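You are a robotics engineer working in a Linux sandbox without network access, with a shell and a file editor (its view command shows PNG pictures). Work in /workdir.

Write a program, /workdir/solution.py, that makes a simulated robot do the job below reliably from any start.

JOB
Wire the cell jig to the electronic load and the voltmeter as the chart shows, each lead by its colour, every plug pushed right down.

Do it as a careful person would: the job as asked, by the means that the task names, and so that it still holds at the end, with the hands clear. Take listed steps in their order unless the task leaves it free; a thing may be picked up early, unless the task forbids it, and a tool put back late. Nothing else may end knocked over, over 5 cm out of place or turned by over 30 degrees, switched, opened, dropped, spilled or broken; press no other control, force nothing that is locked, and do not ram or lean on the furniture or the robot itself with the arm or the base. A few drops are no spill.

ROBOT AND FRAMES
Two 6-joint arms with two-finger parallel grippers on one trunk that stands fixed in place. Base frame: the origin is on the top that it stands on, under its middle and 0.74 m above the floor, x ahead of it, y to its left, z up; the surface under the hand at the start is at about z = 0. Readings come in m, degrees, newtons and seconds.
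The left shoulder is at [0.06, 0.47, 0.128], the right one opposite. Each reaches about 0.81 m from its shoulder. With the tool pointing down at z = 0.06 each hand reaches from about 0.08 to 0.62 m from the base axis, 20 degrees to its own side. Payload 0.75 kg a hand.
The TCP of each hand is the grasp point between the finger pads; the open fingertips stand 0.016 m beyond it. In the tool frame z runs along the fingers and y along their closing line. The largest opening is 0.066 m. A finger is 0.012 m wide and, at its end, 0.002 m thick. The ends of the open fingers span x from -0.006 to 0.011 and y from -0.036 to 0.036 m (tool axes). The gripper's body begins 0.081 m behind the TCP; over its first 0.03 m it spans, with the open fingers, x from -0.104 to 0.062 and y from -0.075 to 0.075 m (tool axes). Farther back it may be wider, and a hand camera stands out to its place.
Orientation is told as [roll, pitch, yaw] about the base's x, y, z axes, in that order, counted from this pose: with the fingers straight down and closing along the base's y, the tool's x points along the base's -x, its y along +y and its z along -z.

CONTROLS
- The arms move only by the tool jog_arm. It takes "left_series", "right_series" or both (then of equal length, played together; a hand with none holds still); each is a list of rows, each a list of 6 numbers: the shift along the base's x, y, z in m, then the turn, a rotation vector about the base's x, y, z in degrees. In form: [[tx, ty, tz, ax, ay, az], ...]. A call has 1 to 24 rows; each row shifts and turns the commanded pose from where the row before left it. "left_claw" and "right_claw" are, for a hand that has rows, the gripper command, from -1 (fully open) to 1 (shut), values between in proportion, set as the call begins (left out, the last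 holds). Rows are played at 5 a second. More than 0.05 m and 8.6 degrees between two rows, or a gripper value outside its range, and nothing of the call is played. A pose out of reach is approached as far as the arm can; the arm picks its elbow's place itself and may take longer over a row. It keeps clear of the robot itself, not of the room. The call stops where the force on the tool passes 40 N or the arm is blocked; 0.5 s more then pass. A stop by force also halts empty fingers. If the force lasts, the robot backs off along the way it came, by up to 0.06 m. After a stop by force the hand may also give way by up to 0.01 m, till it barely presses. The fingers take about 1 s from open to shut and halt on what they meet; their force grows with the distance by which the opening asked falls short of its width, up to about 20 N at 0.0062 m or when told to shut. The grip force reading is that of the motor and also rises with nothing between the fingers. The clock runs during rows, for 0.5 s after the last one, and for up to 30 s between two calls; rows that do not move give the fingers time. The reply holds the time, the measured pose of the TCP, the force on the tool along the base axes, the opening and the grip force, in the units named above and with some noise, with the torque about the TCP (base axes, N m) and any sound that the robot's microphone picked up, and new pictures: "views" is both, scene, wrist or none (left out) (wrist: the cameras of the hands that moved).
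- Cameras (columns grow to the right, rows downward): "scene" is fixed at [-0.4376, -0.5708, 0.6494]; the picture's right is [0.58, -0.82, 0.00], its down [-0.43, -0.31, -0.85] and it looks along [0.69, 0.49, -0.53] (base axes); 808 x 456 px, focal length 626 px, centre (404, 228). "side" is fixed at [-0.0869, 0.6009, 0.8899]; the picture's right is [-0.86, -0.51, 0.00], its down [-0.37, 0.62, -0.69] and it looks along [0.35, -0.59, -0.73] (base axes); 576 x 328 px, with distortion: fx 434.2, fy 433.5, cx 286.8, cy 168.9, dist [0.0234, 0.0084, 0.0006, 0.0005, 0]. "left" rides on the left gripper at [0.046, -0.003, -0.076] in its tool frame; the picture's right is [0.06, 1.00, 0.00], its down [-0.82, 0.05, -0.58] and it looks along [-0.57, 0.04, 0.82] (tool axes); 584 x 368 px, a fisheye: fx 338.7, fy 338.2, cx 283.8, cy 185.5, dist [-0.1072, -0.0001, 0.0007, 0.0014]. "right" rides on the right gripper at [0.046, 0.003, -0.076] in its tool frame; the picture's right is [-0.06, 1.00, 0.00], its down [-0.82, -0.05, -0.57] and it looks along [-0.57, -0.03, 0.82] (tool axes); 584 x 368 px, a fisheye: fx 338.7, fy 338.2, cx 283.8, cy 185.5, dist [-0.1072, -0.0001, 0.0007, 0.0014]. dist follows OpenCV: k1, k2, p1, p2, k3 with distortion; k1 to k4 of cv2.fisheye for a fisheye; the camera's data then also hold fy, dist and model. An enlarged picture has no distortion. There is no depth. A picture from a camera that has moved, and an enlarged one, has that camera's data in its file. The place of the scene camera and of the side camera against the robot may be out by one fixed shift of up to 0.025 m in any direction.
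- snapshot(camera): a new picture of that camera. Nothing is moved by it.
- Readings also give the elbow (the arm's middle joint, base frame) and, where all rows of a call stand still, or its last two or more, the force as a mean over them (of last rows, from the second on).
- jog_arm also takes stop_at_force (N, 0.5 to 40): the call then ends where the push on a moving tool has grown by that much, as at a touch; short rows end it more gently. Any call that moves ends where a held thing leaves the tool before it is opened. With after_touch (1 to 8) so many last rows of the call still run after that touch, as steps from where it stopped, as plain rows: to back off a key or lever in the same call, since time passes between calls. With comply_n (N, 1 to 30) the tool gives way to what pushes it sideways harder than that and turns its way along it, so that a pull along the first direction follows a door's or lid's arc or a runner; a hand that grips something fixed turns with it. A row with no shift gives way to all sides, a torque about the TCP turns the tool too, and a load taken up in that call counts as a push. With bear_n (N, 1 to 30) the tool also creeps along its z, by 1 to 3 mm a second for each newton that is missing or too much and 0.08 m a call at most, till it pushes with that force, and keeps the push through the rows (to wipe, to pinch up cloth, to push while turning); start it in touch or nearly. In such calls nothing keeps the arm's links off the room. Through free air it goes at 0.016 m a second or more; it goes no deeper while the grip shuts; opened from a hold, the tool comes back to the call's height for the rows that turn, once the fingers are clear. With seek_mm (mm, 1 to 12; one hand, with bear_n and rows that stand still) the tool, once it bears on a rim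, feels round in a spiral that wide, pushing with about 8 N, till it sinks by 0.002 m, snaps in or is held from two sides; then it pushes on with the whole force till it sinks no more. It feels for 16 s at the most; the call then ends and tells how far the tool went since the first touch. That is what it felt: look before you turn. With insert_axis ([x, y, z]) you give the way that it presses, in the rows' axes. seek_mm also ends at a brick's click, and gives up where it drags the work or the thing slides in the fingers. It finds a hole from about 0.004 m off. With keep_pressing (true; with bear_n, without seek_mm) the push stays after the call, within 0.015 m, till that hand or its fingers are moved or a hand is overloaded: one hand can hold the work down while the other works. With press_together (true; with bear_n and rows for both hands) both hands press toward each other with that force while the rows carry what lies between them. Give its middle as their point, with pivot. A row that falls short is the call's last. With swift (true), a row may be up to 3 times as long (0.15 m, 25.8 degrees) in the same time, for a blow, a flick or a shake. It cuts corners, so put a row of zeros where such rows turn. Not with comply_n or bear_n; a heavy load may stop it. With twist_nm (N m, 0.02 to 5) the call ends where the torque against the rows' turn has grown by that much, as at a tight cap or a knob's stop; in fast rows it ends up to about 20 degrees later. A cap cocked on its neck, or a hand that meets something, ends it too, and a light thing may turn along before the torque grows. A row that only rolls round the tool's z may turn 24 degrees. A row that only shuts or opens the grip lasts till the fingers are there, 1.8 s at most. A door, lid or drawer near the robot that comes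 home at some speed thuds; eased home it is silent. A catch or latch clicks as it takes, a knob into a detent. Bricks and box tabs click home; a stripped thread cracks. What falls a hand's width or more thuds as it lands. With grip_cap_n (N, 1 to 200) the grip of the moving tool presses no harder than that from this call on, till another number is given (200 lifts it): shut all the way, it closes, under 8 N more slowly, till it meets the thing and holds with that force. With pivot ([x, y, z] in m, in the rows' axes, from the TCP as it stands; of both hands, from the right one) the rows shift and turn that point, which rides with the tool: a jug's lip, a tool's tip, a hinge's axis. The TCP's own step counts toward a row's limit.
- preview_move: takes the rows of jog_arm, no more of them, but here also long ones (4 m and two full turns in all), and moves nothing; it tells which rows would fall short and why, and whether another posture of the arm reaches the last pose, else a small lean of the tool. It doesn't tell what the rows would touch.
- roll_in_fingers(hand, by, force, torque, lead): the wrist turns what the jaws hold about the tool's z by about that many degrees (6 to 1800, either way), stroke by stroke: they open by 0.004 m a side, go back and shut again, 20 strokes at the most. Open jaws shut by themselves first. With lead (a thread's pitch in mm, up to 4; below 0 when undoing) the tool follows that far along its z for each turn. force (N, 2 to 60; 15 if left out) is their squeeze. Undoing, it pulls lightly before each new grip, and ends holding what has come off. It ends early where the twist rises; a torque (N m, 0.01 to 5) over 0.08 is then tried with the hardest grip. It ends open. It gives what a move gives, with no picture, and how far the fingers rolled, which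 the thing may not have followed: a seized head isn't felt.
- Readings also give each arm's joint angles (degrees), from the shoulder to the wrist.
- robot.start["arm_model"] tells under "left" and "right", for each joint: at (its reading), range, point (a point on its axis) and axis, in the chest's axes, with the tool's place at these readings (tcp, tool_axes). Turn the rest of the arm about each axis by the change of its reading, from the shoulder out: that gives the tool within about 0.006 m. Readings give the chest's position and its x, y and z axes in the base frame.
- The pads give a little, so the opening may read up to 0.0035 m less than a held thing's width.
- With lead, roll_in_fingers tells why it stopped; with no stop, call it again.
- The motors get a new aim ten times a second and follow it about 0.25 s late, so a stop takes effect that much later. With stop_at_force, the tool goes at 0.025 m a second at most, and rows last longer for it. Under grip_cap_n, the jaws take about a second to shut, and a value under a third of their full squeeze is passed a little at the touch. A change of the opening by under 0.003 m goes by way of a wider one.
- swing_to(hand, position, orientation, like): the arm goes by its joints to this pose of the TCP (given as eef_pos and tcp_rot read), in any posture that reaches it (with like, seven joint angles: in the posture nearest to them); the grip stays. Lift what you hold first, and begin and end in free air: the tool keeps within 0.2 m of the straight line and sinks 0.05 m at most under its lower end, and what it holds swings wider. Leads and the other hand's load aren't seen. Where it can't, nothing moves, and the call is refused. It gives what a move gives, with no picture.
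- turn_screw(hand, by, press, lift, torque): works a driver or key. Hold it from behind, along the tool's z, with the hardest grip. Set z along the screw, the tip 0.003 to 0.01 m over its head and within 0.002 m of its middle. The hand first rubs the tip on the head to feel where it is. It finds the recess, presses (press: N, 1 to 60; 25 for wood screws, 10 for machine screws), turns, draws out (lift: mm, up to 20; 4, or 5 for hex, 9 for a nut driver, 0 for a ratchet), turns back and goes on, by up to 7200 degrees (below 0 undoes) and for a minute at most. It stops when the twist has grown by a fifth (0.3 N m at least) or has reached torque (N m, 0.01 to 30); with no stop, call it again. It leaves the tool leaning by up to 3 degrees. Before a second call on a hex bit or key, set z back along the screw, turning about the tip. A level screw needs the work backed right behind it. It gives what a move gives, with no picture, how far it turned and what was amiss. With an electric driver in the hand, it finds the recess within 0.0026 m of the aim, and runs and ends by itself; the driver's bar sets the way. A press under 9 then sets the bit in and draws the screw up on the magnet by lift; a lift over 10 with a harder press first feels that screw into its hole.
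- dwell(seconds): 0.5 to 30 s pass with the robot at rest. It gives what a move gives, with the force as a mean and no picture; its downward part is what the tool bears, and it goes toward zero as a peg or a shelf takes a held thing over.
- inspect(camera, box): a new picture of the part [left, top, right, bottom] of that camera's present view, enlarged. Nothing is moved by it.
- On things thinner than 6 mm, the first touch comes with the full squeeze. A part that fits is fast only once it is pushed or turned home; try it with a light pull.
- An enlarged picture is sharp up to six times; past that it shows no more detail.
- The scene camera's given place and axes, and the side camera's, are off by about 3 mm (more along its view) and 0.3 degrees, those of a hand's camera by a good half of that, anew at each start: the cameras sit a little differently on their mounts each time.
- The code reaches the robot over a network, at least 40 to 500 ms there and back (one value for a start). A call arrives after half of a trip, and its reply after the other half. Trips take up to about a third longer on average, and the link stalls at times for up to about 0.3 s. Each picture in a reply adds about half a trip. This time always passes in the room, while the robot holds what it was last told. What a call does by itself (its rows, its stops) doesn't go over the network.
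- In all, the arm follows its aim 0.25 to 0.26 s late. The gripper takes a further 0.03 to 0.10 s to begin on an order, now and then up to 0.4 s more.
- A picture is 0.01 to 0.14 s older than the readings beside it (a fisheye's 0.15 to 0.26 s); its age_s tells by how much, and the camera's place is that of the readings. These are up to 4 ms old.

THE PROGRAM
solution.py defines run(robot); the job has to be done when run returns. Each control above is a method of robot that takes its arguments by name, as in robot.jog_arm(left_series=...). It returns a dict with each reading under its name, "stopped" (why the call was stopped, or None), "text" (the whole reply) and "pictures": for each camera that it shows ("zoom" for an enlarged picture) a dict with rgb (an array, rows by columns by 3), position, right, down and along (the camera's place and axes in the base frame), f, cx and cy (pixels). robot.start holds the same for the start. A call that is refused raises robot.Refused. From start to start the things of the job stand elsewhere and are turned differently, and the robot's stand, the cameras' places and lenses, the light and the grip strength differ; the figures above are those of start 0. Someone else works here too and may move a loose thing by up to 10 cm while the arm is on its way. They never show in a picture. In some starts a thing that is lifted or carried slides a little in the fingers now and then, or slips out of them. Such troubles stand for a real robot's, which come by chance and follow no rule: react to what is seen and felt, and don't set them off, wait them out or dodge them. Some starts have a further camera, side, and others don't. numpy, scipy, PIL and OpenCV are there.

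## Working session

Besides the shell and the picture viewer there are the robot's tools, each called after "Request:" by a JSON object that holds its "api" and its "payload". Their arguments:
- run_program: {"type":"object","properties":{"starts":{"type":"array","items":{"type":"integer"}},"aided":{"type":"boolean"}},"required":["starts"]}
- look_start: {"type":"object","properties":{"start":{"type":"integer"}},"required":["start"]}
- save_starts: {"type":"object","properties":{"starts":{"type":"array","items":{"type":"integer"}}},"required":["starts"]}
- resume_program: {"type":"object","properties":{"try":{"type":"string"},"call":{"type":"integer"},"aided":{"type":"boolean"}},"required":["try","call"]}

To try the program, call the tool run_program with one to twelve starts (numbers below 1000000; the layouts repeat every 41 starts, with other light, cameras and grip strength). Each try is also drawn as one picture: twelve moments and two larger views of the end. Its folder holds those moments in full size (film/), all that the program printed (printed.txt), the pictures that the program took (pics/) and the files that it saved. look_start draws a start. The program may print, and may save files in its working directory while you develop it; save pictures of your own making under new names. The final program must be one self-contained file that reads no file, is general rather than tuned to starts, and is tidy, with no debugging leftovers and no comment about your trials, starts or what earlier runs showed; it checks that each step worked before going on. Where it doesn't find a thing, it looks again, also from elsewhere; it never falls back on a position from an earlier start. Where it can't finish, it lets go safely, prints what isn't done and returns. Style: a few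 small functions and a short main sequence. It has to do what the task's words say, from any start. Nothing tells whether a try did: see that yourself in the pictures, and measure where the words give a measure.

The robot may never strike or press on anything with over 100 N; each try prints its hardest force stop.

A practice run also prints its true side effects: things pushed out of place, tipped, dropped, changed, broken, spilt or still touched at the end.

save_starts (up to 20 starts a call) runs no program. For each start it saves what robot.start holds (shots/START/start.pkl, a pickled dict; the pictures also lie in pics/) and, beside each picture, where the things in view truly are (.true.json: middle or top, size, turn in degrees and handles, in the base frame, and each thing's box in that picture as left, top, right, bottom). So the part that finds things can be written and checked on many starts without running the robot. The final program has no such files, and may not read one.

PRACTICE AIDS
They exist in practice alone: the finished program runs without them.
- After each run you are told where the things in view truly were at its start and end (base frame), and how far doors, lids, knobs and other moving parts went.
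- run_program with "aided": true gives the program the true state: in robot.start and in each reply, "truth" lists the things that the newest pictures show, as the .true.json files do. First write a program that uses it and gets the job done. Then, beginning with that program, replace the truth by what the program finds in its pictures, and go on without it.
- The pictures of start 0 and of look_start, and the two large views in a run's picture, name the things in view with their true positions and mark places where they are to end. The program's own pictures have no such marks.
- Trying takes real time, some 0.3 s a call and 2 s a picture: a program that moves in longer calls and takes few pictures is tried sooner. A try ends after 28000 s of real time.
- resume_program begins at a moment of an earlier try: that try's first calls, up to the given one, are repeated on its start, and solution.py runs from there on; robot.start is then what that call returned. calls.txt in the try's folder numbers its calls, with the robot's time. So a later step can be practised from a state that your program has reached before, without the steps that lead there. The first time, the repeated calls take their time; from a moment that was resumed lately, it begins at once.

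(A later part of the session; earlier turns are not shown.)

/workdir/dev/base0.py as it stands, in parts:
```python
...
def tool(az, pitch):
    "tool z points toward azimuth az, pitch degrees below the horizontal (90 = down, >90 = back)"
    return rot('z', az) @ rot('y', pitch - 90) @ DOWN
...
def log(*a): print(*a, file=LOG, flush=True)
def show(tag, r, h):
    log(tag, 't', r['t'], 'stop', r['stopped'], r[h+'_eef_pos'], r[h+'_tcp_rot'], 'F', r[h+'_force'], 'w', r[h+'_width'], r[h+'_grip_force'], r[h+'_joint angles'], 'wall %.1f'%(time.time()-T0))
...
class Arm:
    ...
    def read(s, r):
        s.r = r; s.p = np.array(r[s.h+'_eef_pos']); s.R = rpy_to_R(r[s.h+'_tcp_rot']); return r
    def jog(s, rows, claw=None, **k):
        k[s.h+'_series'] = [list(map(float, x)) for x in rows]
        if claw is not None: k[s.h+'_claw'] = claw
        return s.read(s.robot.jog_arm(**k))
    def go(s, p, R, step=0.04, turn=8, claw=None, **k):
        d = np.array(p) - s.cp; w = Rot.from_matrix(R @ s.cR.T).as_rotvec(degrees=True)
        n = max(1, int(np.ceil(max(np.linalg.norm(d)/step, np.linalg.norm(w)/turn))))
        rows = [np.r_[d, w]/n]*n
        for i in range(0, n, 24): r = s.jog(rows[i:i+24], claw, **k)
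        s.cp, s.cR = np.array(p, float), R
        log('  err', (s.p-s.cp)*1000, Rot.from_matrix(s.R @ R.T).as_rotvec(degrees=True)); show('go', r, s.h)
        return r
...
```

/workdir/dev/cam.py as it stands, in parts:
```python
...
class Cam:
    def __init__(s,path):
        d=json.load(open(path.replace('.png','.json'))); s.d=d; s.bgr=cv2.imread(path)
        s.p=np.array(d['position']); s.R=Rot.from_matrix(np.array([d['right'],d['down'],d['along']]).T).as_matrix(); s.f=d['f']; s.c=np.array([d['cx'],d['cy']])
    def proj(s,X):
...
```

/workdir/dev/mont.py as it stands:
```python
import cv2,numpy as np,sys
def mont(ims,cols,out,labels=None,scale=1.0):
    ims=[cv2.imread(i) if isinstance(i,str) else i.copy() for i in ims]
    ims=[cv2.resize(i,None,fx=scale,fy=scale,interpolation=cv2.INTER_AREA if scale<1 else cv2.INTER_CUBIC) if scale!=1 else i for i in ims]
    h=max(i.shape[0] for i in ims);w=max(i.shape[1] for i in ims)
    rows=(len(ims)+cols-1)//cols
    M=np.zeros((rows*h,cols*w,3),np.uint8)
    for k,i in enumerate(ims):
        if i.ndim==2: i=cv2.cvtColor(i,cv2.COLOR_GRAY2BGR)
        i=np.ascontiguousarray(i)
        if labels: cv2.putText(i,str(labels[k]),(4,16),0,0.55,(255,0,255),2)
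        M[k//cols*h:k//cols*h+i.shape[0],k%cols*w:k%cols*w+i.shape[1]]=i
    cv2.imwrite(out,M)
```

Request:
{"api": "resume_program", "payload": {"try": "005_start1", "call": 42, "aided": true}}

```text
start 1: the program ran to its end; ended at 35 s after 8 calls; force stops 0; side effects: red test plug is still touched; picture: runs/006_start1/film.png
truly, at the start (base frame, m): red test lead middle [0.257, -0.024, 0.003]; red banana plug middle [0.254, 0.2, 0.007], turned -97.0 degrees; red banana plug middle [0.26, -0.247, 0.007], turned -98.0 degrees; black test lead middle [0.306, -0.119, 0.003]; black banana plug middle [0.322, 0.099, 0.011], turned -133.0 degrees; black banana plug middle [0.314, -0.34, 0.007], turned 161.0 degrees; yellow test lead middle [0.181, -0.034, 0.003]; yellow banana plug middle [0.203, 0.188, 0.007], turned -103.0 degrees; yellow banana plug middle [0.159, -0.257, 0.007], turned -104.0 degrees; blue test lead middle [0.318, -0.042, 0.004]; blue banana plug middle [0.317, 0.181, 0.007], turned -89.0 degrees; blue banana plug middle [0.327, -0.264, 0.007], turned 115.0 degrees; electronic load middle [0.44, 0.2, 0.023], turned -95.0 degrees; cell test jig middle [0.442, -0.025, 0.029], turned -90.0 degrees; bench voltmeter middle [0.428, -0.233, 0.02], turned -88.0 degrees; wiring chart middle [0.631, -0.007, 0.133], turned -90.0 degrees
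truly, at the end (base frame, m): red test lead middle [0.253, -0.037, 0.029]; red banana plug middle [0.254, 0.183, 0.007], turned -103.0 degrees; red banana plug middle [0.259, -0.251, 0.085], turned -143.0 degrees; black test lead middle [0.306, -0.119, 0.003]; black banana plug middle [0.322, 0.099, 0.011], turned -133.0 degrees; black banana plug middle [0.314, -0.34, 0.007], turned 161.0 degrees; yellow test lead middle [0.181, -0.034, 0.003]; yellow banana plug middle [0.203, 0.188, 0.007], turned -103.0 degrees; yellow banana plug middle [0.159, -0.257, 0.007], turned -104.0 degrees; blue test lead middle [0.318, -0.042, 0.004]; blue banana plug middle [0.317, 0.181, 0.007], turned -89.0 degrees; blue banana plug middle [0.327, -0.264, 0.007], turned 115.0 degrees; bench voltmeter middle [0.428, -0.233, 0.02], turned -88.0 degrees; green terminal plug middle [0.325, 0.433, 0.019], turned -90.0 degrees; silver knob middle [0.26, 0.473, 0.014], turned 90.0 degrees; cell sensing card middle [0.383, 0.433, 0.026], turned -90.0 degrees
```

```bash
cd /workdir; cat runs/006_start1/log.txt; ls runs/006_start1/pics/*.png; cd dev; python3 -c "
from mont import *
import glob
F=sorted(glob.glob('../runs/006_start1/pics/*zoom.png'))[-8:]
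mont(F[:4],2,'v/a.png')"
```

```text
[220, 65, 330, 175] 1652.5 339.1 635.5 (584, 584, 3)
[225, 135, 335, 245] 1749.9 312.1 267.2 (584, 584, 3)
[175, 50, 375, 250] 875.0 320.0 402.4 (584, 584, 3)
[250, 70, 306, 126] 2178.6 331.7 880.7 (584, 584, 3)
[100, 0, 468, 368] 376.7 291.3 295.3 (584, 584, 3)
[60, 0, 500, 368] 280.6 301.2 295.0 (584, 584, 3)
[200, -40, 360, 120] -40 is not a number from 0 to 368
[0, 0, 300, 200] 264.0 566.0 566.0 (584, 584, 3)
[{'name': 'red test lead', 'centre': [0.253, -0.037, 0.029], 'corners': [[0.254, 0.155, 0.007], [0.257, -0.223, 0.084], [0.257, -0.223, 0.084], [0.254, 0.155, 0.007]], 'top_z': 0.084}, {'name': 'red banana plug', 'centre': [0.254, 0.183, 0.007], 'size': [0.014, 0.014, 0.057], 'yaw': -103.0, 'tilt': 90, 'foot_top_z': [0.0, 0.014]}, {'name': 'red banana plug', 'centre': [0.259, -0.251, 0.084], 'size': [0.014, 0.014, 0.057], 'yaw': -143.0, 'tilt': 91, 'foot_top_z': [0.077, 0.092]}]
runs/006_start1/pics/050_zoom.png
runs/006_start1/pics/051_zoom.png
runs/006_start1/pics/052_zoom.png
runs/006_start1/pics/053_zoom.png
runs/006_start1/pics/054_zoom.png
runs/006_start1/pics/055_zoom.png
runs/006_start1/pics/056_zoom.png
```

View /workdir/dev/v/a.png

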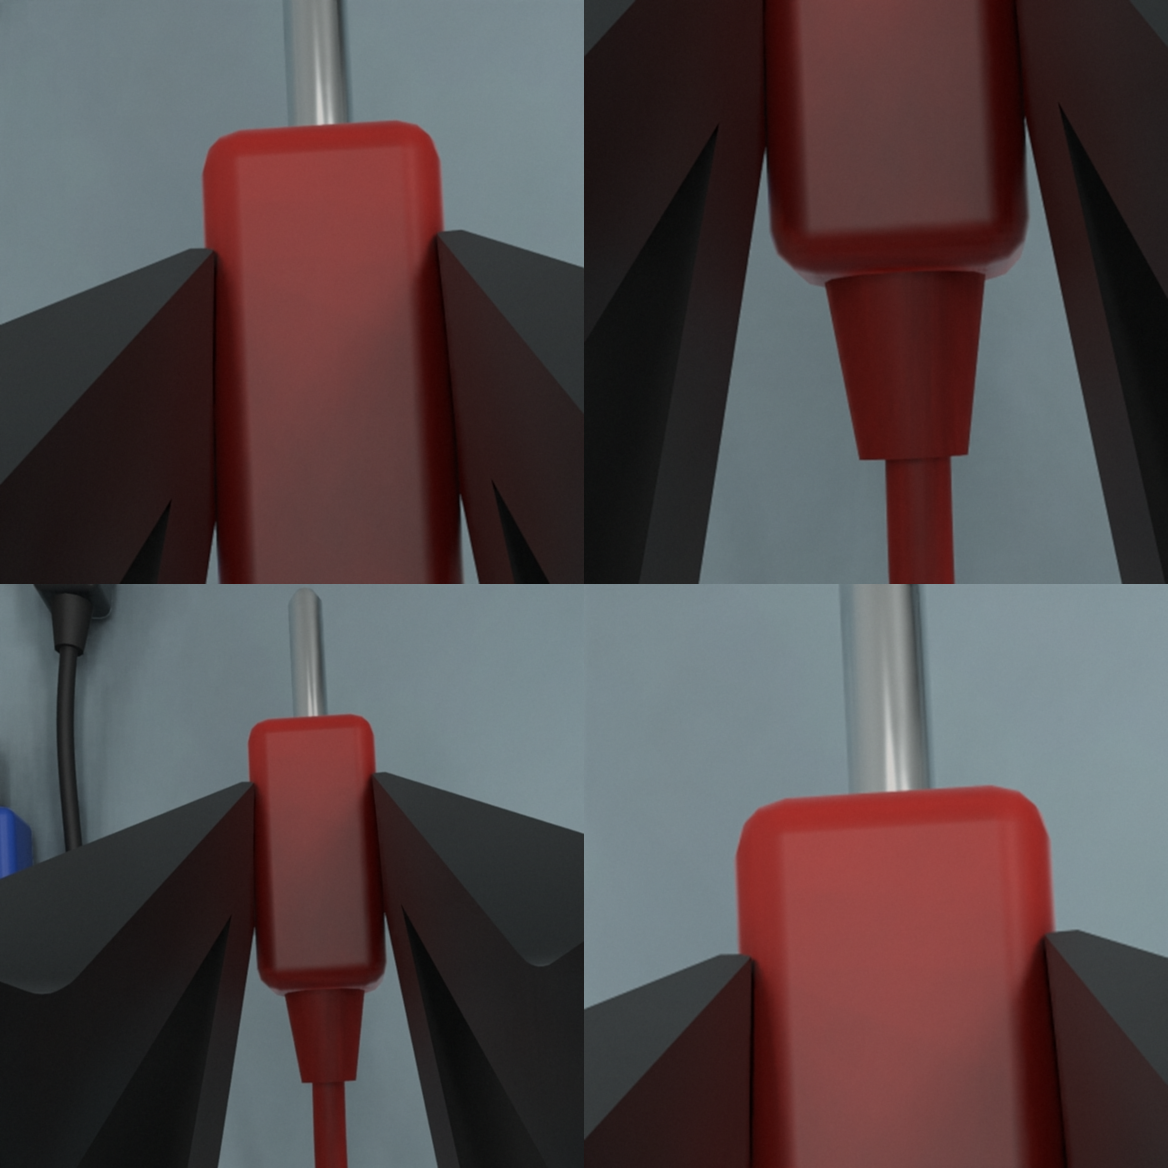

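```bash
mkdir -p /workdir/src; cd /workdir/dev; cat > vis0.py <<'E'
import json,cv2,numpy as np
from scipy.spatial.transform import Rotation as Rot
from scipy import ndimage as ndi
np.set_printoptions(precision=4, suppress=True, linewidth=200)
def unit(v): return v/np.linalg.norm(v,axis=-1,keepdims=True)
class View:
    def __init__(s,pic):
        s.rgb=pic['rgb'].astype(np.float32); s.f=pic['f']; s.c=np.array([pic['cx'],pic['cy']])-0.5
        s.p=np.array(pic['position']); s.R=Rot.from_matrix(np.array([pic['right'],pic['down'],pic['along']]).T).as_matrix()
    def pixel(s,X):
        c=(np.asarray(X)-s.p)@s.R
        return c[...,:2]/np.maximum(c[...,2:],1e-6)*s.f+s.c
    def ray(s,uv):
        uv=np.asarray(uv,float); return unit(np.concatenate([(uv-s.c)/s.f,np.ones(uv.shape[:-1]+(1,))],-1)@s.R.T)
    def hit(s,uv,z):
        d=s.ray(uv); return s.p+d*((z-s.p[2])/d[...,2:])
def load(path):
    d=json.load(open(path.replace('.png','.json'))); d['rgb']=cv2.imread(path)[...,::-1]; return d
E
python3 -c "
from vis0 import *
from mont import *
# dimensions from the scene camera (rectified at 0.1 mm/px)
def top(v,z,x0,x1,y0,y1,res):
    X,Y=np.meshgrid(np.arange(x1,x0,-res),np.arange(y1,y0,-res),indexing='ij')
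    uv=v.pixel(np.stack([X,Y,0*X+z],-1)).astype(np.float32)
    im=cv2.remap(v.rgb,uv[...,0],uv[...,1],cv2.INTER_CUBIC).clip(0,255).astype(np.uint8)[...,::-1].copy()
    return im
v=View(load('../runs/003_start1/pics/001_zoom.png'))
for z in (0.03,0.035,0.04):
    P=v.hit([[369,70.5],[337,134],[302.5,202],[266,274]],z); print(z,P,np.linalg.norm(np.diff(P,axis=0),axis=1))
print(v.hit([[195,352],[482,446]],0), v.hit([[196,311],[487,402]],0.035))
a=top(v,0.035,0.36,0.52,-0.13,0.09,0.00025)
v=View(load('../runs/003_start1/pics/002_zoom.png'))
print(v.hit([[1309-808,342],[1430-808,146]],0.007))
b=top(v,0.007,0.245,0.275,-0.285,-0.2,0.0001)
cv2.imwrite('v/a.png',np.vstack([a[:,:850],b[:,:850]]))
"
```

```text
0.03 [[ 0.385   0.0521  0.03  ]
 [ 0.385   0.0076  0.03  ]
 [ 0.385  -0.0372  0.03  ]
 [ 0.3849 -0.0817  0.03  ]] [0.0444 0.0448 0.0446]
0.035 [[ 0.3863  0.0471  0.035 ]
 [ 0.3864  0.003   0.035 ]
 [ 0.3863 -0.0415  0.035 ]
 [ 0.3863 -0.0857  0.035 ]] [0.0441 0.0445 0.0442]
0.04 [[ 0.3877  0.0422  0.04  ]
 [ 0.3877 -0.0016  0.04  ]
 [ 0.3877 -0.0457  0.04  ]
 [ 0.3876 -0.0896  0.04  ]] [0.0438 0.0441 0.0439]
[[ 0.3643 -0.1105  0.    ]
 [ 0.4924 -0.11    0.    ]] [[ 0.3666 -0.1155  0.035 ]
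 [ 0.4917 -0.1138  0.035 ]]
[[ 0.2457 -0.2722  0.007 ]
 [ 0.2444 -0.2134  0.007 ]]
```

View /workdir/dev/v/a.png

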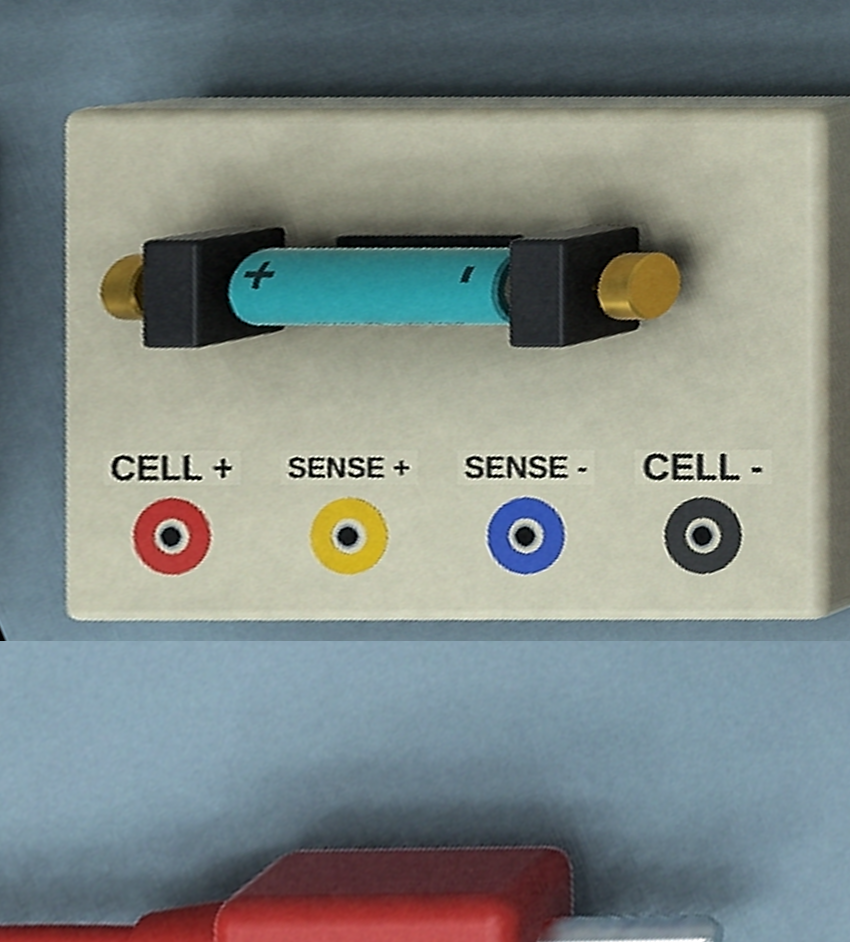

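```bash
cd /workdir/dev; cat > fit0.py <<'E'
from vis0 import *
D=dict(L=0.030,W=0.014,r=0.002,pin=0.017,boot=0.010,b0=0.0047,b1=0.003,pr=0.002,tr=0.0015)
RING=0.0095
def tone(rgb,colour):
    r,g,b=np.moveaxis(np.log(rgb+8),-1,0)
    if colour=='red': return r-g-0.5*np.maximum(g-b,0)
    if colour=='yellow': return g-b-2*np.maximum(r-g-0.2,0)
    if colour=='blue': return b-(r+g)/2
    return -np.maximum(np.maximum(r,g),b)
def ring_outline(eye,p,R):
    a=np.linspace(0,2*np.pi,90,endpoint=False)
    out=np.c_[np.cos(a),np.sin(a)]@R[:,:2].T
    X=p+RING*out; n=unit(np.cross(np.cross(R[:,2],out),X-eye))
    return X,n*np.sign(np.sum(n*out,1))[:,None]
def plug_outline(eye,p,R):
    # plug frame: z toward the pin
    e=(eye-p)@R; r=D['r']
    C=np.array([[x,y,z] for x in(-1,1) for y in(-1,1) for z in(-1,1)])*(np.array([D['W'],D['W'],D['L']])/2-r)
    w=unit(-e); u=unit(np.cross(w,[0.01,0,1])); v=np.cross(w,u); d=C-e
    hull=cv2.convexHull((np.c_[d@u,d@v]/(d@w)[:,None]).astype(np.float32),returnPoints=False)[:,0]
    A=C[hull]; B=np.roll(A,-1,0); N=unit(np.cross(A-e,B-e)); N*=np.sign(N@e)[:,None]
    X,M=[],[]
    for a,b,n,n2 in zip(A,B,N,np.roll(N,-1,0)):
        k=int(np.linalg.norm(np.cross(b-a,w))/0.0008)
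        for t in (np.arange(k)+.5)/max(k,1): X.append(a+t*(b-a)+r*n); M.append(n)
        k=int(np.linalg.norm(n2-n)*3)
        for t in (np.arange(k)+.5)/max(k,1): m=unit(n+t*(n2-n)); X.append(b+r*m); M.append(m)
    X,M=np.array(X),np.array(M)
    side=unit(np.cross([0,0,1.],e))
    keep=(M[:,2]>-0.3)|(abs(X@side)>0.005)
    X,M=list(X[keep]),list(M[keep])
    for s in(-1,1):
        for t in np.linspace(.3,.85,7):
            a=np.array([0,0,-D['L']/2])+s*side*D['b0']; b=np.array([0,0,-D['L']/2-D['boot']])+s*side*D['b1']
            n=unit(np.cross(a-e,b-e)); n*=np.sign(n@side*s); X.append(a+t*(b-a)); M.append(n)
    return p+np.array(X)@R.T,np.array(M)@R.T
def edges(view,X,N,colour,reach,fine):
    uv=view.pixel(X); nc=N@view.R; scale=view.f/(((X-view.p)@view.R[:,2])*np.linalg.norm(nc[:,:2],axis=1)); n2=unit(nc[:,:2])
    k=int(max(2.5,reach*np.median(scale))*2); s=np.arange(-k-6,k+7)/2
    P=(uv[:,None]+s[None,:,None]*n2[:,None]).astype(np.float32)
    t=np.c_[-n2[:,1],n2[:,0]].astype(np.float32)[:,None]
    prof=sum(cv2.remap(view.rgb,*np.moveaxis(P+j*t,-1,0),cv2.INTER_CUBIC,borderMode=cv2.BORDER_REPLICATE) for j in(-1,0,1)).clip(0)/3
    T=tone(prof,colour); drop=T[:,:-12]-T[:,12:]
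    G=np.linalg.norm(ndi.gaussian_filter1d(prof,2,axis=1,order=1),axis=2)[:,6:-6]
    score=G/(prof.mean(2)[:,6:-6]+20)*np.clip(drop,0,.4)*np.exp(-.5*(s[6:-6]/(k/2))**2)
    peak=(G>=np.roll(G,1,1))&(G>np.roll(G,-1,1)); peak[:,[0,-1]]=False
    j=np.argmax(score*peak,1).clip(1,2*k-1); i=np.arange(len(j))
    a,b,c=G[i,j-1],G[i,j],G[i,j+1]; off=s[6:-6][j]+0.25*(a-c)/np.minimum(a-2*b+c,-1e-6)
    outside=prof[i,j+12].max(1)
    h,w=view.rgb.shape[:2]
    ok=(drop[i,j]>0.15)&peak[i,j]&(outside>0.3*np.percentile(outside,90)+12)&(uv>3).all(1)&(uv<[w-4,h-4]).all(1)
    return off/scale,ok,uv+off[:,None]*n2,scale
def fit(view,outline,colour,p,R,reaches=(.003,.002,.001,.0005,0,0),slack=0.1,dbg=None):
    R0=R.copy()
    for reach in reaches:
        X,N=outline(view.p,p,R); d,ok,uv,scale=edges(view,X,N,colour,reach,reach==0)
        J=np.c_[N,np.cross(X-p,N)]; sig=max(reach/4,0.5/np.median(scale)); w=ok*1.0
        w0=Rot.from_matrix(R0@R.T).as_rotvec(); Pm=np.diag([1/.02**2]*3+[1/slack**2]*3)
        for _ in range(5):
            H=J.T@(J*w[:,None])/sig**2/4+Pm
            x=np.linalg.solve(H,J.T@(d*w)/sig**2/4+Pm@np.r_[0,0,0,w0]); res=d-J@x; w=ok/(1+(res/sig)**2)
        p=p+x[:3]; R=Rot.from_rotvec(x[3:]).as_matrix()@R
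    if dbg is not None:
        for q,o,e in zip(uv,ok,res*scale): cv2.circle(dbg,tuple(np.round(q*16).astype(int).tolist()),16,(0,255,0) if o and abs(e)<.7 else (255,0,255) if o else (255,255,0),-1,cv2.LINE_AA,4)
    return p,R,np.mean(w),np.linalg.inv(H),(res*scale)[ok]
E
python3 -c "
from fit0 import *
from mont import *
out=[]
for n,tcp,az,pit in [('005_start1/pics/036',[0.2557,-0.2361,0.0382],90,128),('005_start1/pics/042',[0.2564,-0.2361,0.0181],90,128),('005_start1/pics/047',[0.2564,-0.2361,0.0181],90,128),('005_start1/pics/049',0,0,0),('006_start1/pics/052',0,0,0),('005_start1/pics/056',0,0,0)]:
    v=View(load('../runs/'+n+'_zoom.png')); im=v.rgb[...,::-1].astype(np.uint8).copy()
    if tcp!=0:
        p=v.hit({'036':(268,322),'042':(269,305),'047':(250,300)}[n[-3:]],0.007); R=np.array([[0,0,1.],[-1,0,0],[0,-1,0]]).T
    else: p=v.p+v.R@pc; R=v.R@Rc
    p,R,q,C,res=fit(v,plug_outline,'red',p,R,dbg=im)
    pc,Rc=(p-v.p)@v.R,v.R.T@R
    print(n,p,R[:,2],'cam',pc*1000,Rot.from_matrix(Rc).as_euler('ZXZ',degrees=True),(pc+Rc[:,2]*.032)*1000,round(q,2),np.sqrt(np.diag(C))*([1000]*3+[57]*3),res.std())
    if n.endswith('056'):
        p2,R2,q,C,res=fit(v,ring_outline,'red',v.hit((253,79),0.033),np.eye(3),dbg=im); print(p2,R2[:,2],q,np.sqrt(np.diag(C))*([1000]*3+[57]*3),res.std(), 'tip',p+R[:,2]*.032)
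    out.append(im[:,120:420])
mont(out,6,'v/a.png')
"
```

```text
005_start1/pics/036 [ 0.2531 -0.2445  0.0045] [-0.0714 -0.9974 -0.0079] cam [  4.0035 -13.0687 123.3206] [  1.5698  86.5231 -91.8305] [  4.8785 -44.9978 125.2613] 0.84 [0.0763 0.1206 0.4908 1.8882 0.943  0.1948] 0.328576692490951
005_start1/pics/042 [ 0.2537 -0.245   0.0046] [-0.074  -0.9972 -0.0038] cam [  3.5473 -14.1684 102.7757] [  1.7329  86.9637 -91.3568] [  4.5136 -46.1088 104.4707] 0.76 [0.0736 0.1053 0.3325 1.5745 0.9135 0.1727] 0.42919398140298926
005_start1/pics/047 [ 0.2576 -0.2458  0.0048] [ 0.0037 -0.9999 -0.0108] cam [ -0.3062 -14.9447 102.7786] [ -2.7433  86.4282 -91.378 ] [ -1.8348 -46.846  104.7722] 0.48 [0.0688 0.1183 0.3681 1.7019 0.9076 0.2001] 0.6017804740879253
005_start1/pics/049 [ 0.2527 -0.2499  0.0821] [-0.0063 -0.9991 -0.0425] cam [ -0.2253 -14.6307 101.7115] [ -2.7457  83.619  -92.0388] [ -1.7487 -46.3959 105.268 ] 0.48 [0.0697 0.1262 0.3557 1.9489 0.9661 0.1749] 0.42384798739318397
006_start1/pics/052 [ 0.2526 -0.2494  0.0829] [-0.0069 -0.9989 -0.0472] cam [ -0.2233 -14.5859 101.3373] [ -2.7507  83.3869 -92.0615] [ -1.7488 -46.3364 105.0225] 0.46 [0.0427 0.0764 0.2094 1.1969 0.5722 0.0982] 0.6012700893066103
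005_start1/pics/056 [0.4078 0.0374 0.0808] [ 0.0491  0.0544 -0.9973] cam [ -0.378  -16.054  102.0002] [ -3.2367  83.2832 -90.4809] [ -2.1724 -47.7837 105.743 ] 0.41 [0.2105 0.3336 0.1472 2.0426 1.2563 1.0161] 0.5941085959678387
[0.4031 0.0347 0.0382] [ 0.0575 -0.0674  0.9961] 0.9819398502251846 [0.2047 0.3505 0.2681 0.4673 0.5085 5.6776] 0.07238757803400309 tip [0.4094 0.0392 0.0489]
```

View /workdir/dev/v/a.png

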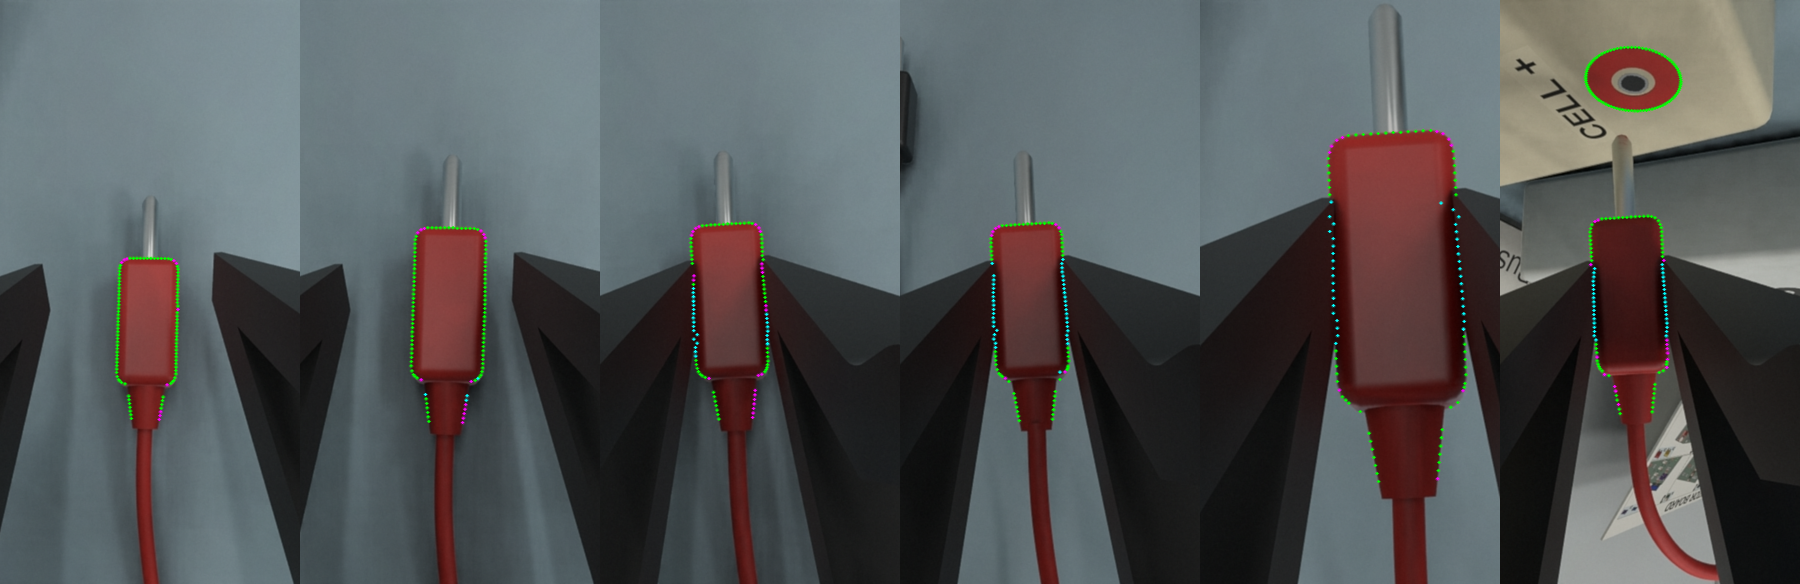

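```bash
cd /workdir; cat dev/base0.py dev/vis0.py > solution.py; tail -n +2 dev/fit0.py >> solution.py; cp solution.py dev/lib1.py; cat >> solution.py <<'E'
def run(robot):
    A=Arm(robot,'right')
    pc=np.array([-0.378,-16.054,102.0])/1000; Rc=Rot.from_euler('ZXZ',[-3.2367,83.2832,-90.4809],degrees=True).as_matrix()
    ring=np.array([0.4031,0.0347,0.0382]); RR=np.eye(3)
    def measure():
        nonlocal pc,Rc,ring,RR
        r=robot.inspect(camera='right',box=[160,0,400,240]); v=View(r['pictures']['zoom'])
        p,R,q,C,res=fit(v,plug_outline,'red',v.p+v.R@pc,v.R@Rc,reaches=(.002,.001,.0005,0,0)); pc,Rc=(p-v.p)@v.R,v.R.T@R
        ring,RR,q2,C,res=fit(v,ring_outline,'red',ring,RR,reaches=(.005,.003,.002,.001,.0005,0,0))
        tip=p+R[:,2]*.032
        log('MEAS q %.2f %.2f'%(q,q2),'ring',ring,RR[:,2],'tip-ring',(tip-ring)@RR*1000,'axis',R[:,2]@RR,'inhand',pc*1000,Rot.from_matrix(Rc).as_euler('ZXZ',degrees=True),[(t['centre'],t['tilt']) for t in r['truth'] if t['name']=='red banana plug' and t['tilt']!=90])
        return tip,R[:,2]
    def goal(tip,ax,h):
        w=np.cross(ax,-RR[:,2]); dR=Rot.from_rotvec(w).as_matrix()
        return ring+h*RR[:,2]+dR@(A.p-tip),dR@A.R
    A.go([0.399,0.027,0.092],tool(32,38),step=0.01,turn=4)
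    show('dwell',A.read(robot.dwell(seconds=1)),'right');show('dwell',A.read(robot.dwell(seconds=2)),'right')
    for k in range(4):
        tip,ax=measure(); p,R=goal(tip,ax,0.008 if k==0 else 0.004)
        cp,cR=A.cp+p-A.p,R@A.R.T@A.cR
        A.go(cp+[0.008,-0.006,0.02],cR,step=0.01)
        A.go(cp+[0,0,0.01],cR,step=0.01)
        A.go(cp,cR,step=0.004)
        show('dwell',A.read(robot.dwell(seconds=0.5)),'right')
    for k in range(3):
        tip,ax=measure()
        r=A.go(A.cp-0.004*RR[:,2],A.cR,step=0.002)
    for k in range(5):
        tip,ax=measure()
        r=A.go(A.cp-0.005*RR[:,2],A.cR,step=0.002); log([k for k in r if k not in robot.start], r.get('sound'))
    measure()
    A.jog([[0]*6],claw=0.25); measure()
E
```

```text
(no output)
```

Request:
{"api": "resume_program", "payload": {"try": "005_start1", "call": 48, "aided": true}}

```text
start 1: the program ran to its end; ended at 79 s after 42 calls; force stops 0; side effects: test jig is still touched; picture: runs/007_start1/film.png
truly, at the start (base frame, m): red test lead middle [0.257, -0.024, 0.003]; red banana plug middle [0.254, 0.2, 0.007], turned -97.0 degrees; red banana plug middle [0.26, -0.247, 0.007], turned -98.0 degrees; black test lead middle [0.306, -0.119, 0.003]; black banana plug middle [0.322, 0.099, 0.011], turned -133.0 degrees; black banana plug middle [0.314, -0.34, 0.007], turned 161.0 degrees; yellow test lead middle [0.181, -0.034, 0.003]; yellow banana plug middle [0.203, 0.188, 0.007], turned -103.0 degrees; yellow banana plug middle [0.159, -0.257, 0.007], turned -104.0 degrees; blue test lead middle [0.318, -0.042, 0.004]; blue banana plug middle [0.317, 0.181, 0.007], turned -89.0 degrees; blue banana plug middle [0.327, -0.264, 0.007], turned 115.0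 degrees; electronic load middle [0.44, 0.2, 0.023], turned -95.0 degrees; cell test jig middle [0.442, -0.025, 0.029], turned -90.0 degrees; bench voltmeter middle [0.428, -0.233, 0.02], turned -88.0 degrees; wiring chart middle [0.631, -0.007, 0.133], turned -90.0 degrees
truly, at the end (base frame, m): red test lead middle [0.335, 0.092, 0.045]; red banana plug middle [0.252, 0.194, 0.007], turned -23.0 degrees; red banana plug middle [0.4, 0.041, 0.046], turned 43.0 degrees; black test lead middle [0.306, -0.119, 0.003]; black banana plug middle [0.322, 0.099, 0.011], turned -133.0 degrees; black banana plug middle [0.314, -0.34, 0.007], turned -167.0 degrees; yellow test lead middle [0.181, -0.034, 0.003]; yellow banana plug middle [0.203, 0.188, 0.007], turned -103.0 degrees; yellow banana plug middle [0.159, -0.257, 0.007], turned -104.0 degrees; blue test lead middle [0.318, -0.042, 0.004]; blue banana plug middle [0.317, 0.181, 0.007], turned -89.0 degrees; blue banana plug middle [0.327, -0.264, 0.007], turned 115.0 degrees; cell test jig middle [0.442, -0.025, 0.029], turned -90.0 degrees; electronic load middle [0.44, 0.2, 0.023], turned -95.0 degrees; wiring chart middle [0.631, -0.007, 0.133], turned -90.0 degrees; green terminal plug middle [0.325, 0.433, 0.019], turned -90.0 degrees
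```

```bash
cd /workdir; cat runs/007_start1/log.txt | sed 's/stop None//; s/wall.*//' | awk '{$1=$1};1' | awk '/^err/{e=$0; sub(/\] \[.*/,"]",e); next} {print $0, e; e=""}' | cut -c1-260 | sed -n '1,4p;7,9p;12,14p;17,19p;22,60p'; cd dev; python3 -c "
from mont import *
import glob
F=sorted(glob.glob('../runs/007_start1/pics/*zoom.png'))
mont(F[4:],5,'v/a.png',scale=0.6)"
```

```text
go t 46.1 [0.3993, 0.0239, 0.0873] [-0.9, -51.5, 39.8] F [-3.8, -9.4, 1.6] w 0.0127 33.3 [61.3, 28.1, 0.0, 92.5, -61.0, 20.2, 73.2] err [ 0.3 -3.1 -4.7]
dwell t 47.7 [0.4, 0.0238, 0.0879] [-1.3, -51.6, 39.9] F [-3.1, -7.3, 0.9] w 0.0127 32.7 [61.3, 28.2, 0.0, 92.4, -61.4, 20.5, 73.5] 
dwell t 50.3 [0.4002, 0.0241, 0.0881] [-1.3, -51.7, 39.9] F [-2.4, -6.9, 1.9] w 0.0127 32.7 [61.3, 28.2, 0.0, 92.4, -61.4, 20.5, 73.5] 
MEAS q 0.44 0.96 ring [0.3995 0.0355 0.0351] [ 0.0559 -0.0796 0.9953] tip-ring [12.2347 -2.3478 12.1368] axis [ 0.1244 -0.0545 -0.9907] inhand [ -0.2595 -14.7521 101.6481] [ -3.1591 82.8206 -91.7861] [([0.407, 0.039, 0.075], 7)] 
go t 53.6 [0.3951, 0.0255, 0.0922] [9.6, -48.4, 31.4] F [1.1, 2.2, 4.1] w 0.0127 32.9 [59.9, 27.0, 0.0, 92.1, -43.1, 17.5, 60.6] err [ 3.2422 -1.7707 2.7653]
dwell t 54.6 [0.395, 0.0254, 0.0918] [9.5, -48.4, 31.5] F [0.8, 1.9, 3.7] w 0.0127 33.2 [59.9, 27.0, 0.0, 92.1, -43.2, 17.5, 60.6] 
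MEAS q 0.46 0.97 ring [0.3992 0.0366 0.036 ] [ 0.0563 -0.0777 0.9954] tip-ring [ 2.235 1.0473 13.7511] axis [ 0.0048 0.008 -1. ] inhand [ -0.2561 -14.7559 101.6486] [ -3.2213 83.1438 -91.8375] [([0.4, 0.04, 0.077], 1)] 
go t 57.9 [0.3921, 0.0261, 0.082] [9.1, -47.8, 32.0] F [0.2, 2.0, 3.7] w 0.0127 33.1 [60.2, 27.8, 0.0, 92.5, -44.2, 17.1, 61.8] err [ 2.8158 -1.2089 2.106 ]
dwell t 59.0 [0.392, 0.026, 0.0816] [9.0, -47.8, 32.1] F [1.0, 2.1, 3.6] w 0.0127 33.2 [60.2, 27.8, 0.0, 92.5, -44.3, 17.1, 61.8] 
MEAS q 0.44 0.90 ring [0.3997 0.0353 0.036 ] [ 0.0554 -0.0776 0.9954] tip-ring [-0.8935 1.7278 3.5029] axis [ 0.0112 0.0082 -0.9999] inhand [ -0.2385 -14.8317 101.7077] [ -3.1978 82.1473 -92.0815] [([0.397, 0.041, 0.067], 2)] 
go t 62.4 [0.3922, 0.0248, 0.0823] [9.0, -47.1, 32.2] F [0.8, 2.5, 3.7] w 0.0127 32.8 [59.9, 27.7, 0.0, 92.2, -40.6, 17.5, 58.0] err [ 1.5169 -1.0841 1.9329]
dwell t 63.5 [0.3921, 0.0246, 0.0819] [9.0, -47.1, 32.3] F [-0.2, 1.0, 3.9] w 0.0127 33.0 [59.9, 27.7, 0.0, 92.2, -40.7, 17.5, 58.0] 
MEAS q 0.45 0.91 ring [0.3997 0.0358 0.0362] [ 0.0552 -0.0779 0.9954] tip-ring [-1.1256 -0.1282 3.5578] axis [-0.0009 -0.0007 -1. ] inhand [ -0.2455 -14.826 101.683 ] [ -3.2304 82.216 -92.0959] [([0.397, 0.039, 0.067], 2)] 
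go t 67.0 [0.3945, 0.0234, 0.0841] [9.1, -47.1, 32.1] F [0.8, 1.5, 3.4] w 0.0127 33.0 [59.6, 27.5, 0.0, 92.1, -40.1, 17.6, 57.4] err [ 2.7071 -2.5532 3.3579]
dwell t 68.1 [0.3943, 0.0232, 0.0836] [9.0, -47.1, 32.1] F [1.5, 0.9, 3.5] w 0.0127 32.8 [59.6, 27.6, 0.0, 92.2, -40.2, 17.5, 57.5] 
MEAS q 0.43 0.91 ring [0.3999 0.0361 0.0364] [ 0.0546 -0.0777 0.9955] tip-ring [ 0.8959 -1.4544 4.969 ] axis [-0.0024 -0.0012 -1. ] inhand [ -0.2492 -14.8176 101.6659] [ -3.2537 82.3593 -92.0398] [([0.399, 0.038, 0.068], 2)] 
go t 69.2 [0.3945, 0.0239, 0.0783] [9.1, -47.1, 32.0] F [0.0, 0.9, 4.0] w 0.0127 33.1 [59.7, 28.1, 0.0, 92.3, -41.7, 17.1, 59.2] err [ 2.9253 -2.3642 1.5399]
MEAS q 0.47 0.89 ring [0.4 0.0359 0.0355] [ 0.0542 -0.0768 0.9956] tip-ring [ 0.7567 -1.5056 0.8421] axis [-0.0108 -0.0071 -0.9999] inhand [ -0.2613 -14.7893 101.5831] [ -3.3064 82.9518 -91.9687] [([0.399, 0.038, 0.063], 2)] 
go t 70.3 [0.3946, 0.0248, 0.0775] [9.2, -47.4, 31.9] F [-0.1, 1.0, 5.0] w 0.0127 32.3 [59.7, 28.3, 0.0, 92.3, -43.1, 16.7, 60.6] err [ 3.242 -1.7712 4.7222]
MEAS q 0.47 0.90 ring [0.4002 0.0356 0.0362] [ 0.0543 -0.0774 0.9955] tip-ring [ 1.268 -0.3735 -0.831 ] axis [-0.0058 -0.003 -1. ] inhand [ -0.2704 -14.7743 101.5463] [ -3.3237 82.8991 -91.8661] [([0.4, 0.039, 0.062], 2)] 
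go t 71.4 [0.3953, 0.0258, 0.0763] [9.5, -47.8, 31.7] F [2.0, 4.1, 5.4] w 0.0127 33.1 [59.7, 28.6, 0.0, 92.4, -44.9, 16.2, 62.4] err [ 4.1593 -1.0809 7.5042]
MEAS q 0.47 0.92 ring [0.4003 0.0355 0.0357] [ 0.0551 -0.0778 0.9954] tip-ring [ 1.8524 0.9029 -1.7054] axis [-0.0027 0.0016 -1. ] inhand [ -0.2682 -14.7818 101.5742] [ -3.3283 82.9965 -91.9201] [([0.4, 0.041, 0.061], 2)] 
go t 72.7 [0.3958, 0.0264, 0.0721] [9.4, -47.9, 32.0] F [0.6, 1.9, 5.0] w 0.0127 33.2 [59.7, 29.1, 0.0, 92.4, -46.2, 15.7, 63.7] err [ 4.9346 -0.8698 8.2815]
[] None 
MEAS q 0.45 0.90 ring [0.4006 0.035 0.0356] [ 0.055 -0.0765 0.9956] tip-ring [ 2.4877 1.7717 -5.6045] axis [-0.0013 0.0028 -1. ] inhand [ -0.2673 -14.7827 101.5992] [ -3.3266 82.966 -91.9474] [([0.401, 0.041, 0.057], 2)] 
go t 74.0 [0.3959, 0.0264, 0.0673] [9.3, -47.8, 32.0] F [-0.1, 0.2, 7.8] w 0.0127 32.7 [59.7, 29.6, 0.0, 92.5, -48.0, 15.3, 65.5] err [ 5.3096 -1.2522 8.4592]
[] None 
MEAS q 0.46 0.88 ring [0.4008 0.0347 0.0362] [ 0.0528 -0.0765 0.9957] tip-ring [ 2.0942 1.5485 -10.939 ] axis [-0.0133 -0.005 -0.9999] inhand [ -0.2584 -14.7347 101.491 ] [ -3.2869 83.6592 -91.8151] [([0.401, 0.041, 0.052], 2)] 
go t 75.3 [0.3957, 0.0264, 0.0653] [9.2, -48.1, 32.0] F [-2.8, -3.5, 11.8] w 0.0127 33.1 [59.8, 29.8, 0.0, 92.9, -50.7, 15.1, 68.1] err [ 5.3737 -1.6345 11.4376]
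[] None 
MEAS q 0.47 0.74 ring [0.4009 0.0344 0.0359] [ 0.0516 -0.078 0.9956] tip-ring [ 1.846 1.4089 -12.5413] axis [-0.016 -0.0093 -0.9998] inhand [ -0.2463 -14.7031 101.4802] [ -3.2526 84.1282 -91.8868] [([0.401, 0.041, 0.051], 1)] 
go t 76.7 [0.3961, 0.0268, 0.0641] [9.0, -48.4, 32.2] F [-7.2, -10.2, 16.1] w 0.0127 32.8 [59.8, 30.0, 0.0, 93.0, -52.6, 14.9, 70.0] err [ 6.0317 -1.6248 15.2157]
[] None 
MEAS q 0.45 0.71 ring [0.4011 0.0347 0.0359] [ 0.0536 -0.0765 0.9956] tip-ring [ 1.7581 1.4332 -13.6737] axis [-0.0243 -0.018 -0.9995] inhand [ -0.2153 -14.7136 101.4231] [ -3.1928 85.2224 -92.1641] [([0.401, 0.042, 0.049], 2)] 
go t 78.0 [0.396, 0.0271, 0.0605] [8.9, -48.5, 32.1] F [-8.5, -11.4, 18.1] w 0.0127 33.0 [59.9, 30.4, 0.0, 93.1, -54.7, 14.7, 72.2] err [ 6.1998 -1.7075 16.5938]
['heard'] None 
MEAS q 0.33 0.39 ring [0.4132 0.0444 0.0272] [0.206 0.0271 0.9782] tip-ring [ -8.7444 -7.0142 -10.7036] axis [ 0.1282 0.0816 -0.9884] inhand [ -0.2383 -14.64 101.7858] [ -3.2574 85.4428 -91.9146] [([0.401, 0.042, 0.046], 3)] 
MEAS q 0.01 0.45 ring [0.4188 0.0485 0.0254] [ 0.2077 -0.0213 0.978 ] tip-ring [-13.1134 -7.8744 -22.5921] axis [ 0.1304 0.0199 -0.9913] inhand [ -1.1997 -20.3438 105.1677] [ -4.1311 85.4189 -91.8416] [([0.4, 0.041, 0.046], 1)] 
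```

View /workdir/dev/v/a.png

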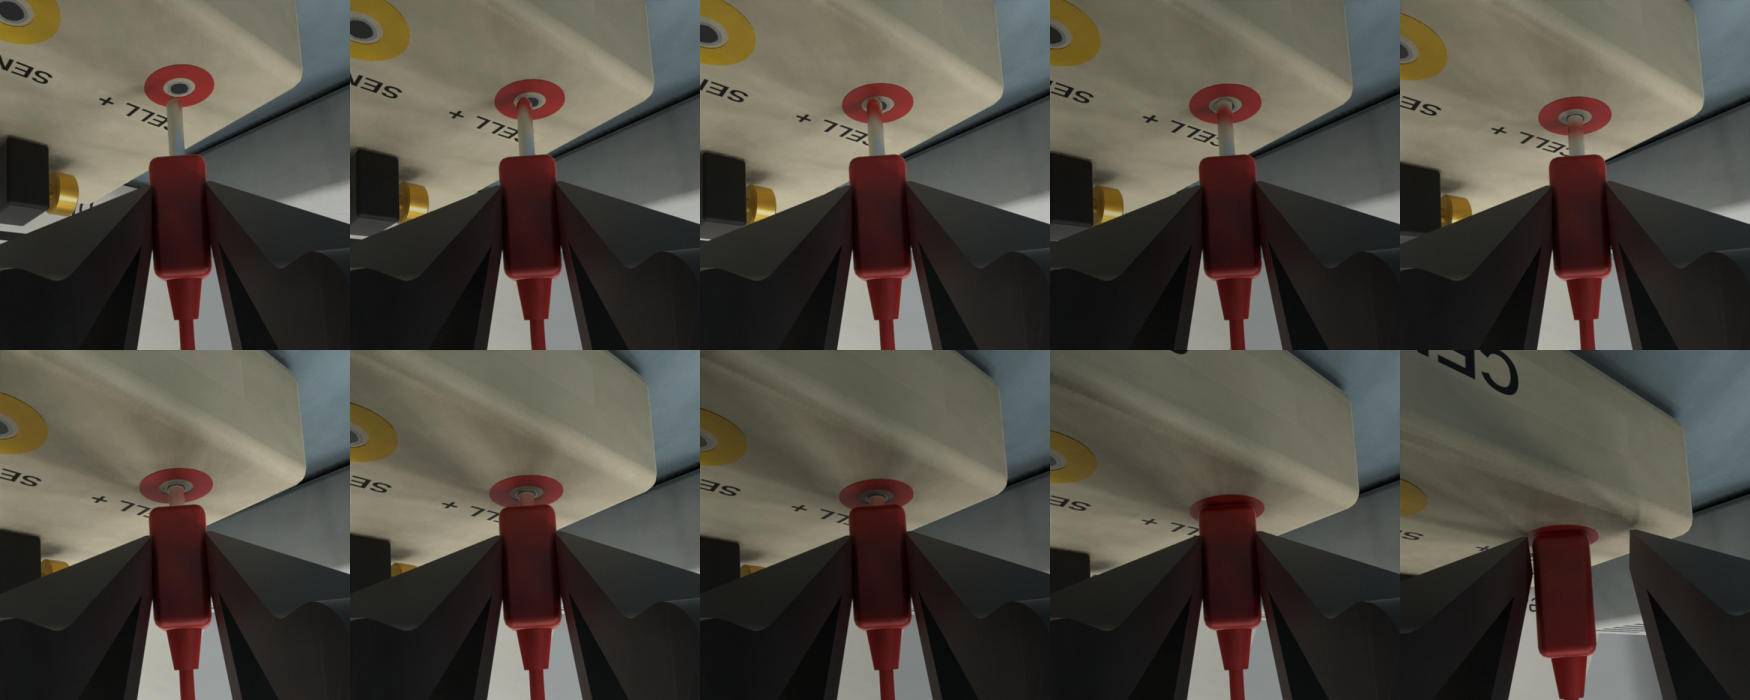

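```bash
cd /workdir/dev; python3 -c "
from fit0 import *
from mont import *
# rectify close-ups into the plug's mid-plane and its near-face plane
pc=np.array([-0.24,-14.7,101.5])/1000; Rc=Rot.from_euler('ZXZ',[-2.75,86.5,-91.4],degrees=True).as_matrix()
print(Rc)
out=[]
for n,z0,z1 in [('052',.012,.034),('050',0.0,.022),('051',-.03,-.008)]:
    v=View(load(f'../runs/006_start1/pics/{n}_zoom.png')); p=v.p+v.R@pc; R=v.R@Rc
    for off in (0,0.005):
        Z,Y=np.meshgrid(np.arange(z1,z0,-0.00004),np.arange(-.009,.009,0.00004),indexing='ij')
        X=p+np.stack([0*Z+off,Y,Z],-1)@R.T
        uv=v.pixel(X).astype(np.float32); im=(cv2.remap(v.rgb,uv[...,0],uv[...,1],cv2.INTER_CUBIC).clip(0,255)*1.4).clip(0,255).astype(np.uint8)[...,::-1].copy()
        for k in range(int(round(z0*1000)),int(round(z1*1000))+1):
            y=int(round((z1-k/1000)/0.00004)); 
            for x in range(0,450,25): cv2.circle(im,(x,y),1,(0,255,0),-1)
            cv2.putText(im,str(k),(0,y+4),0,.4,(255,255,255))
        out.append(im)
mont([out[i] for i in (0,3,4,5)],4,'v/a.png')
print((v.p-p)@R)
"
```

```text
[[-0.0273  0.9985 -0.0479]
 [-0.0598 -0.0495 -0.997 ]
 [-0.9978 -0.0244  0.061 ]]
[ 0.1004  0.002  -0.0209]
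```

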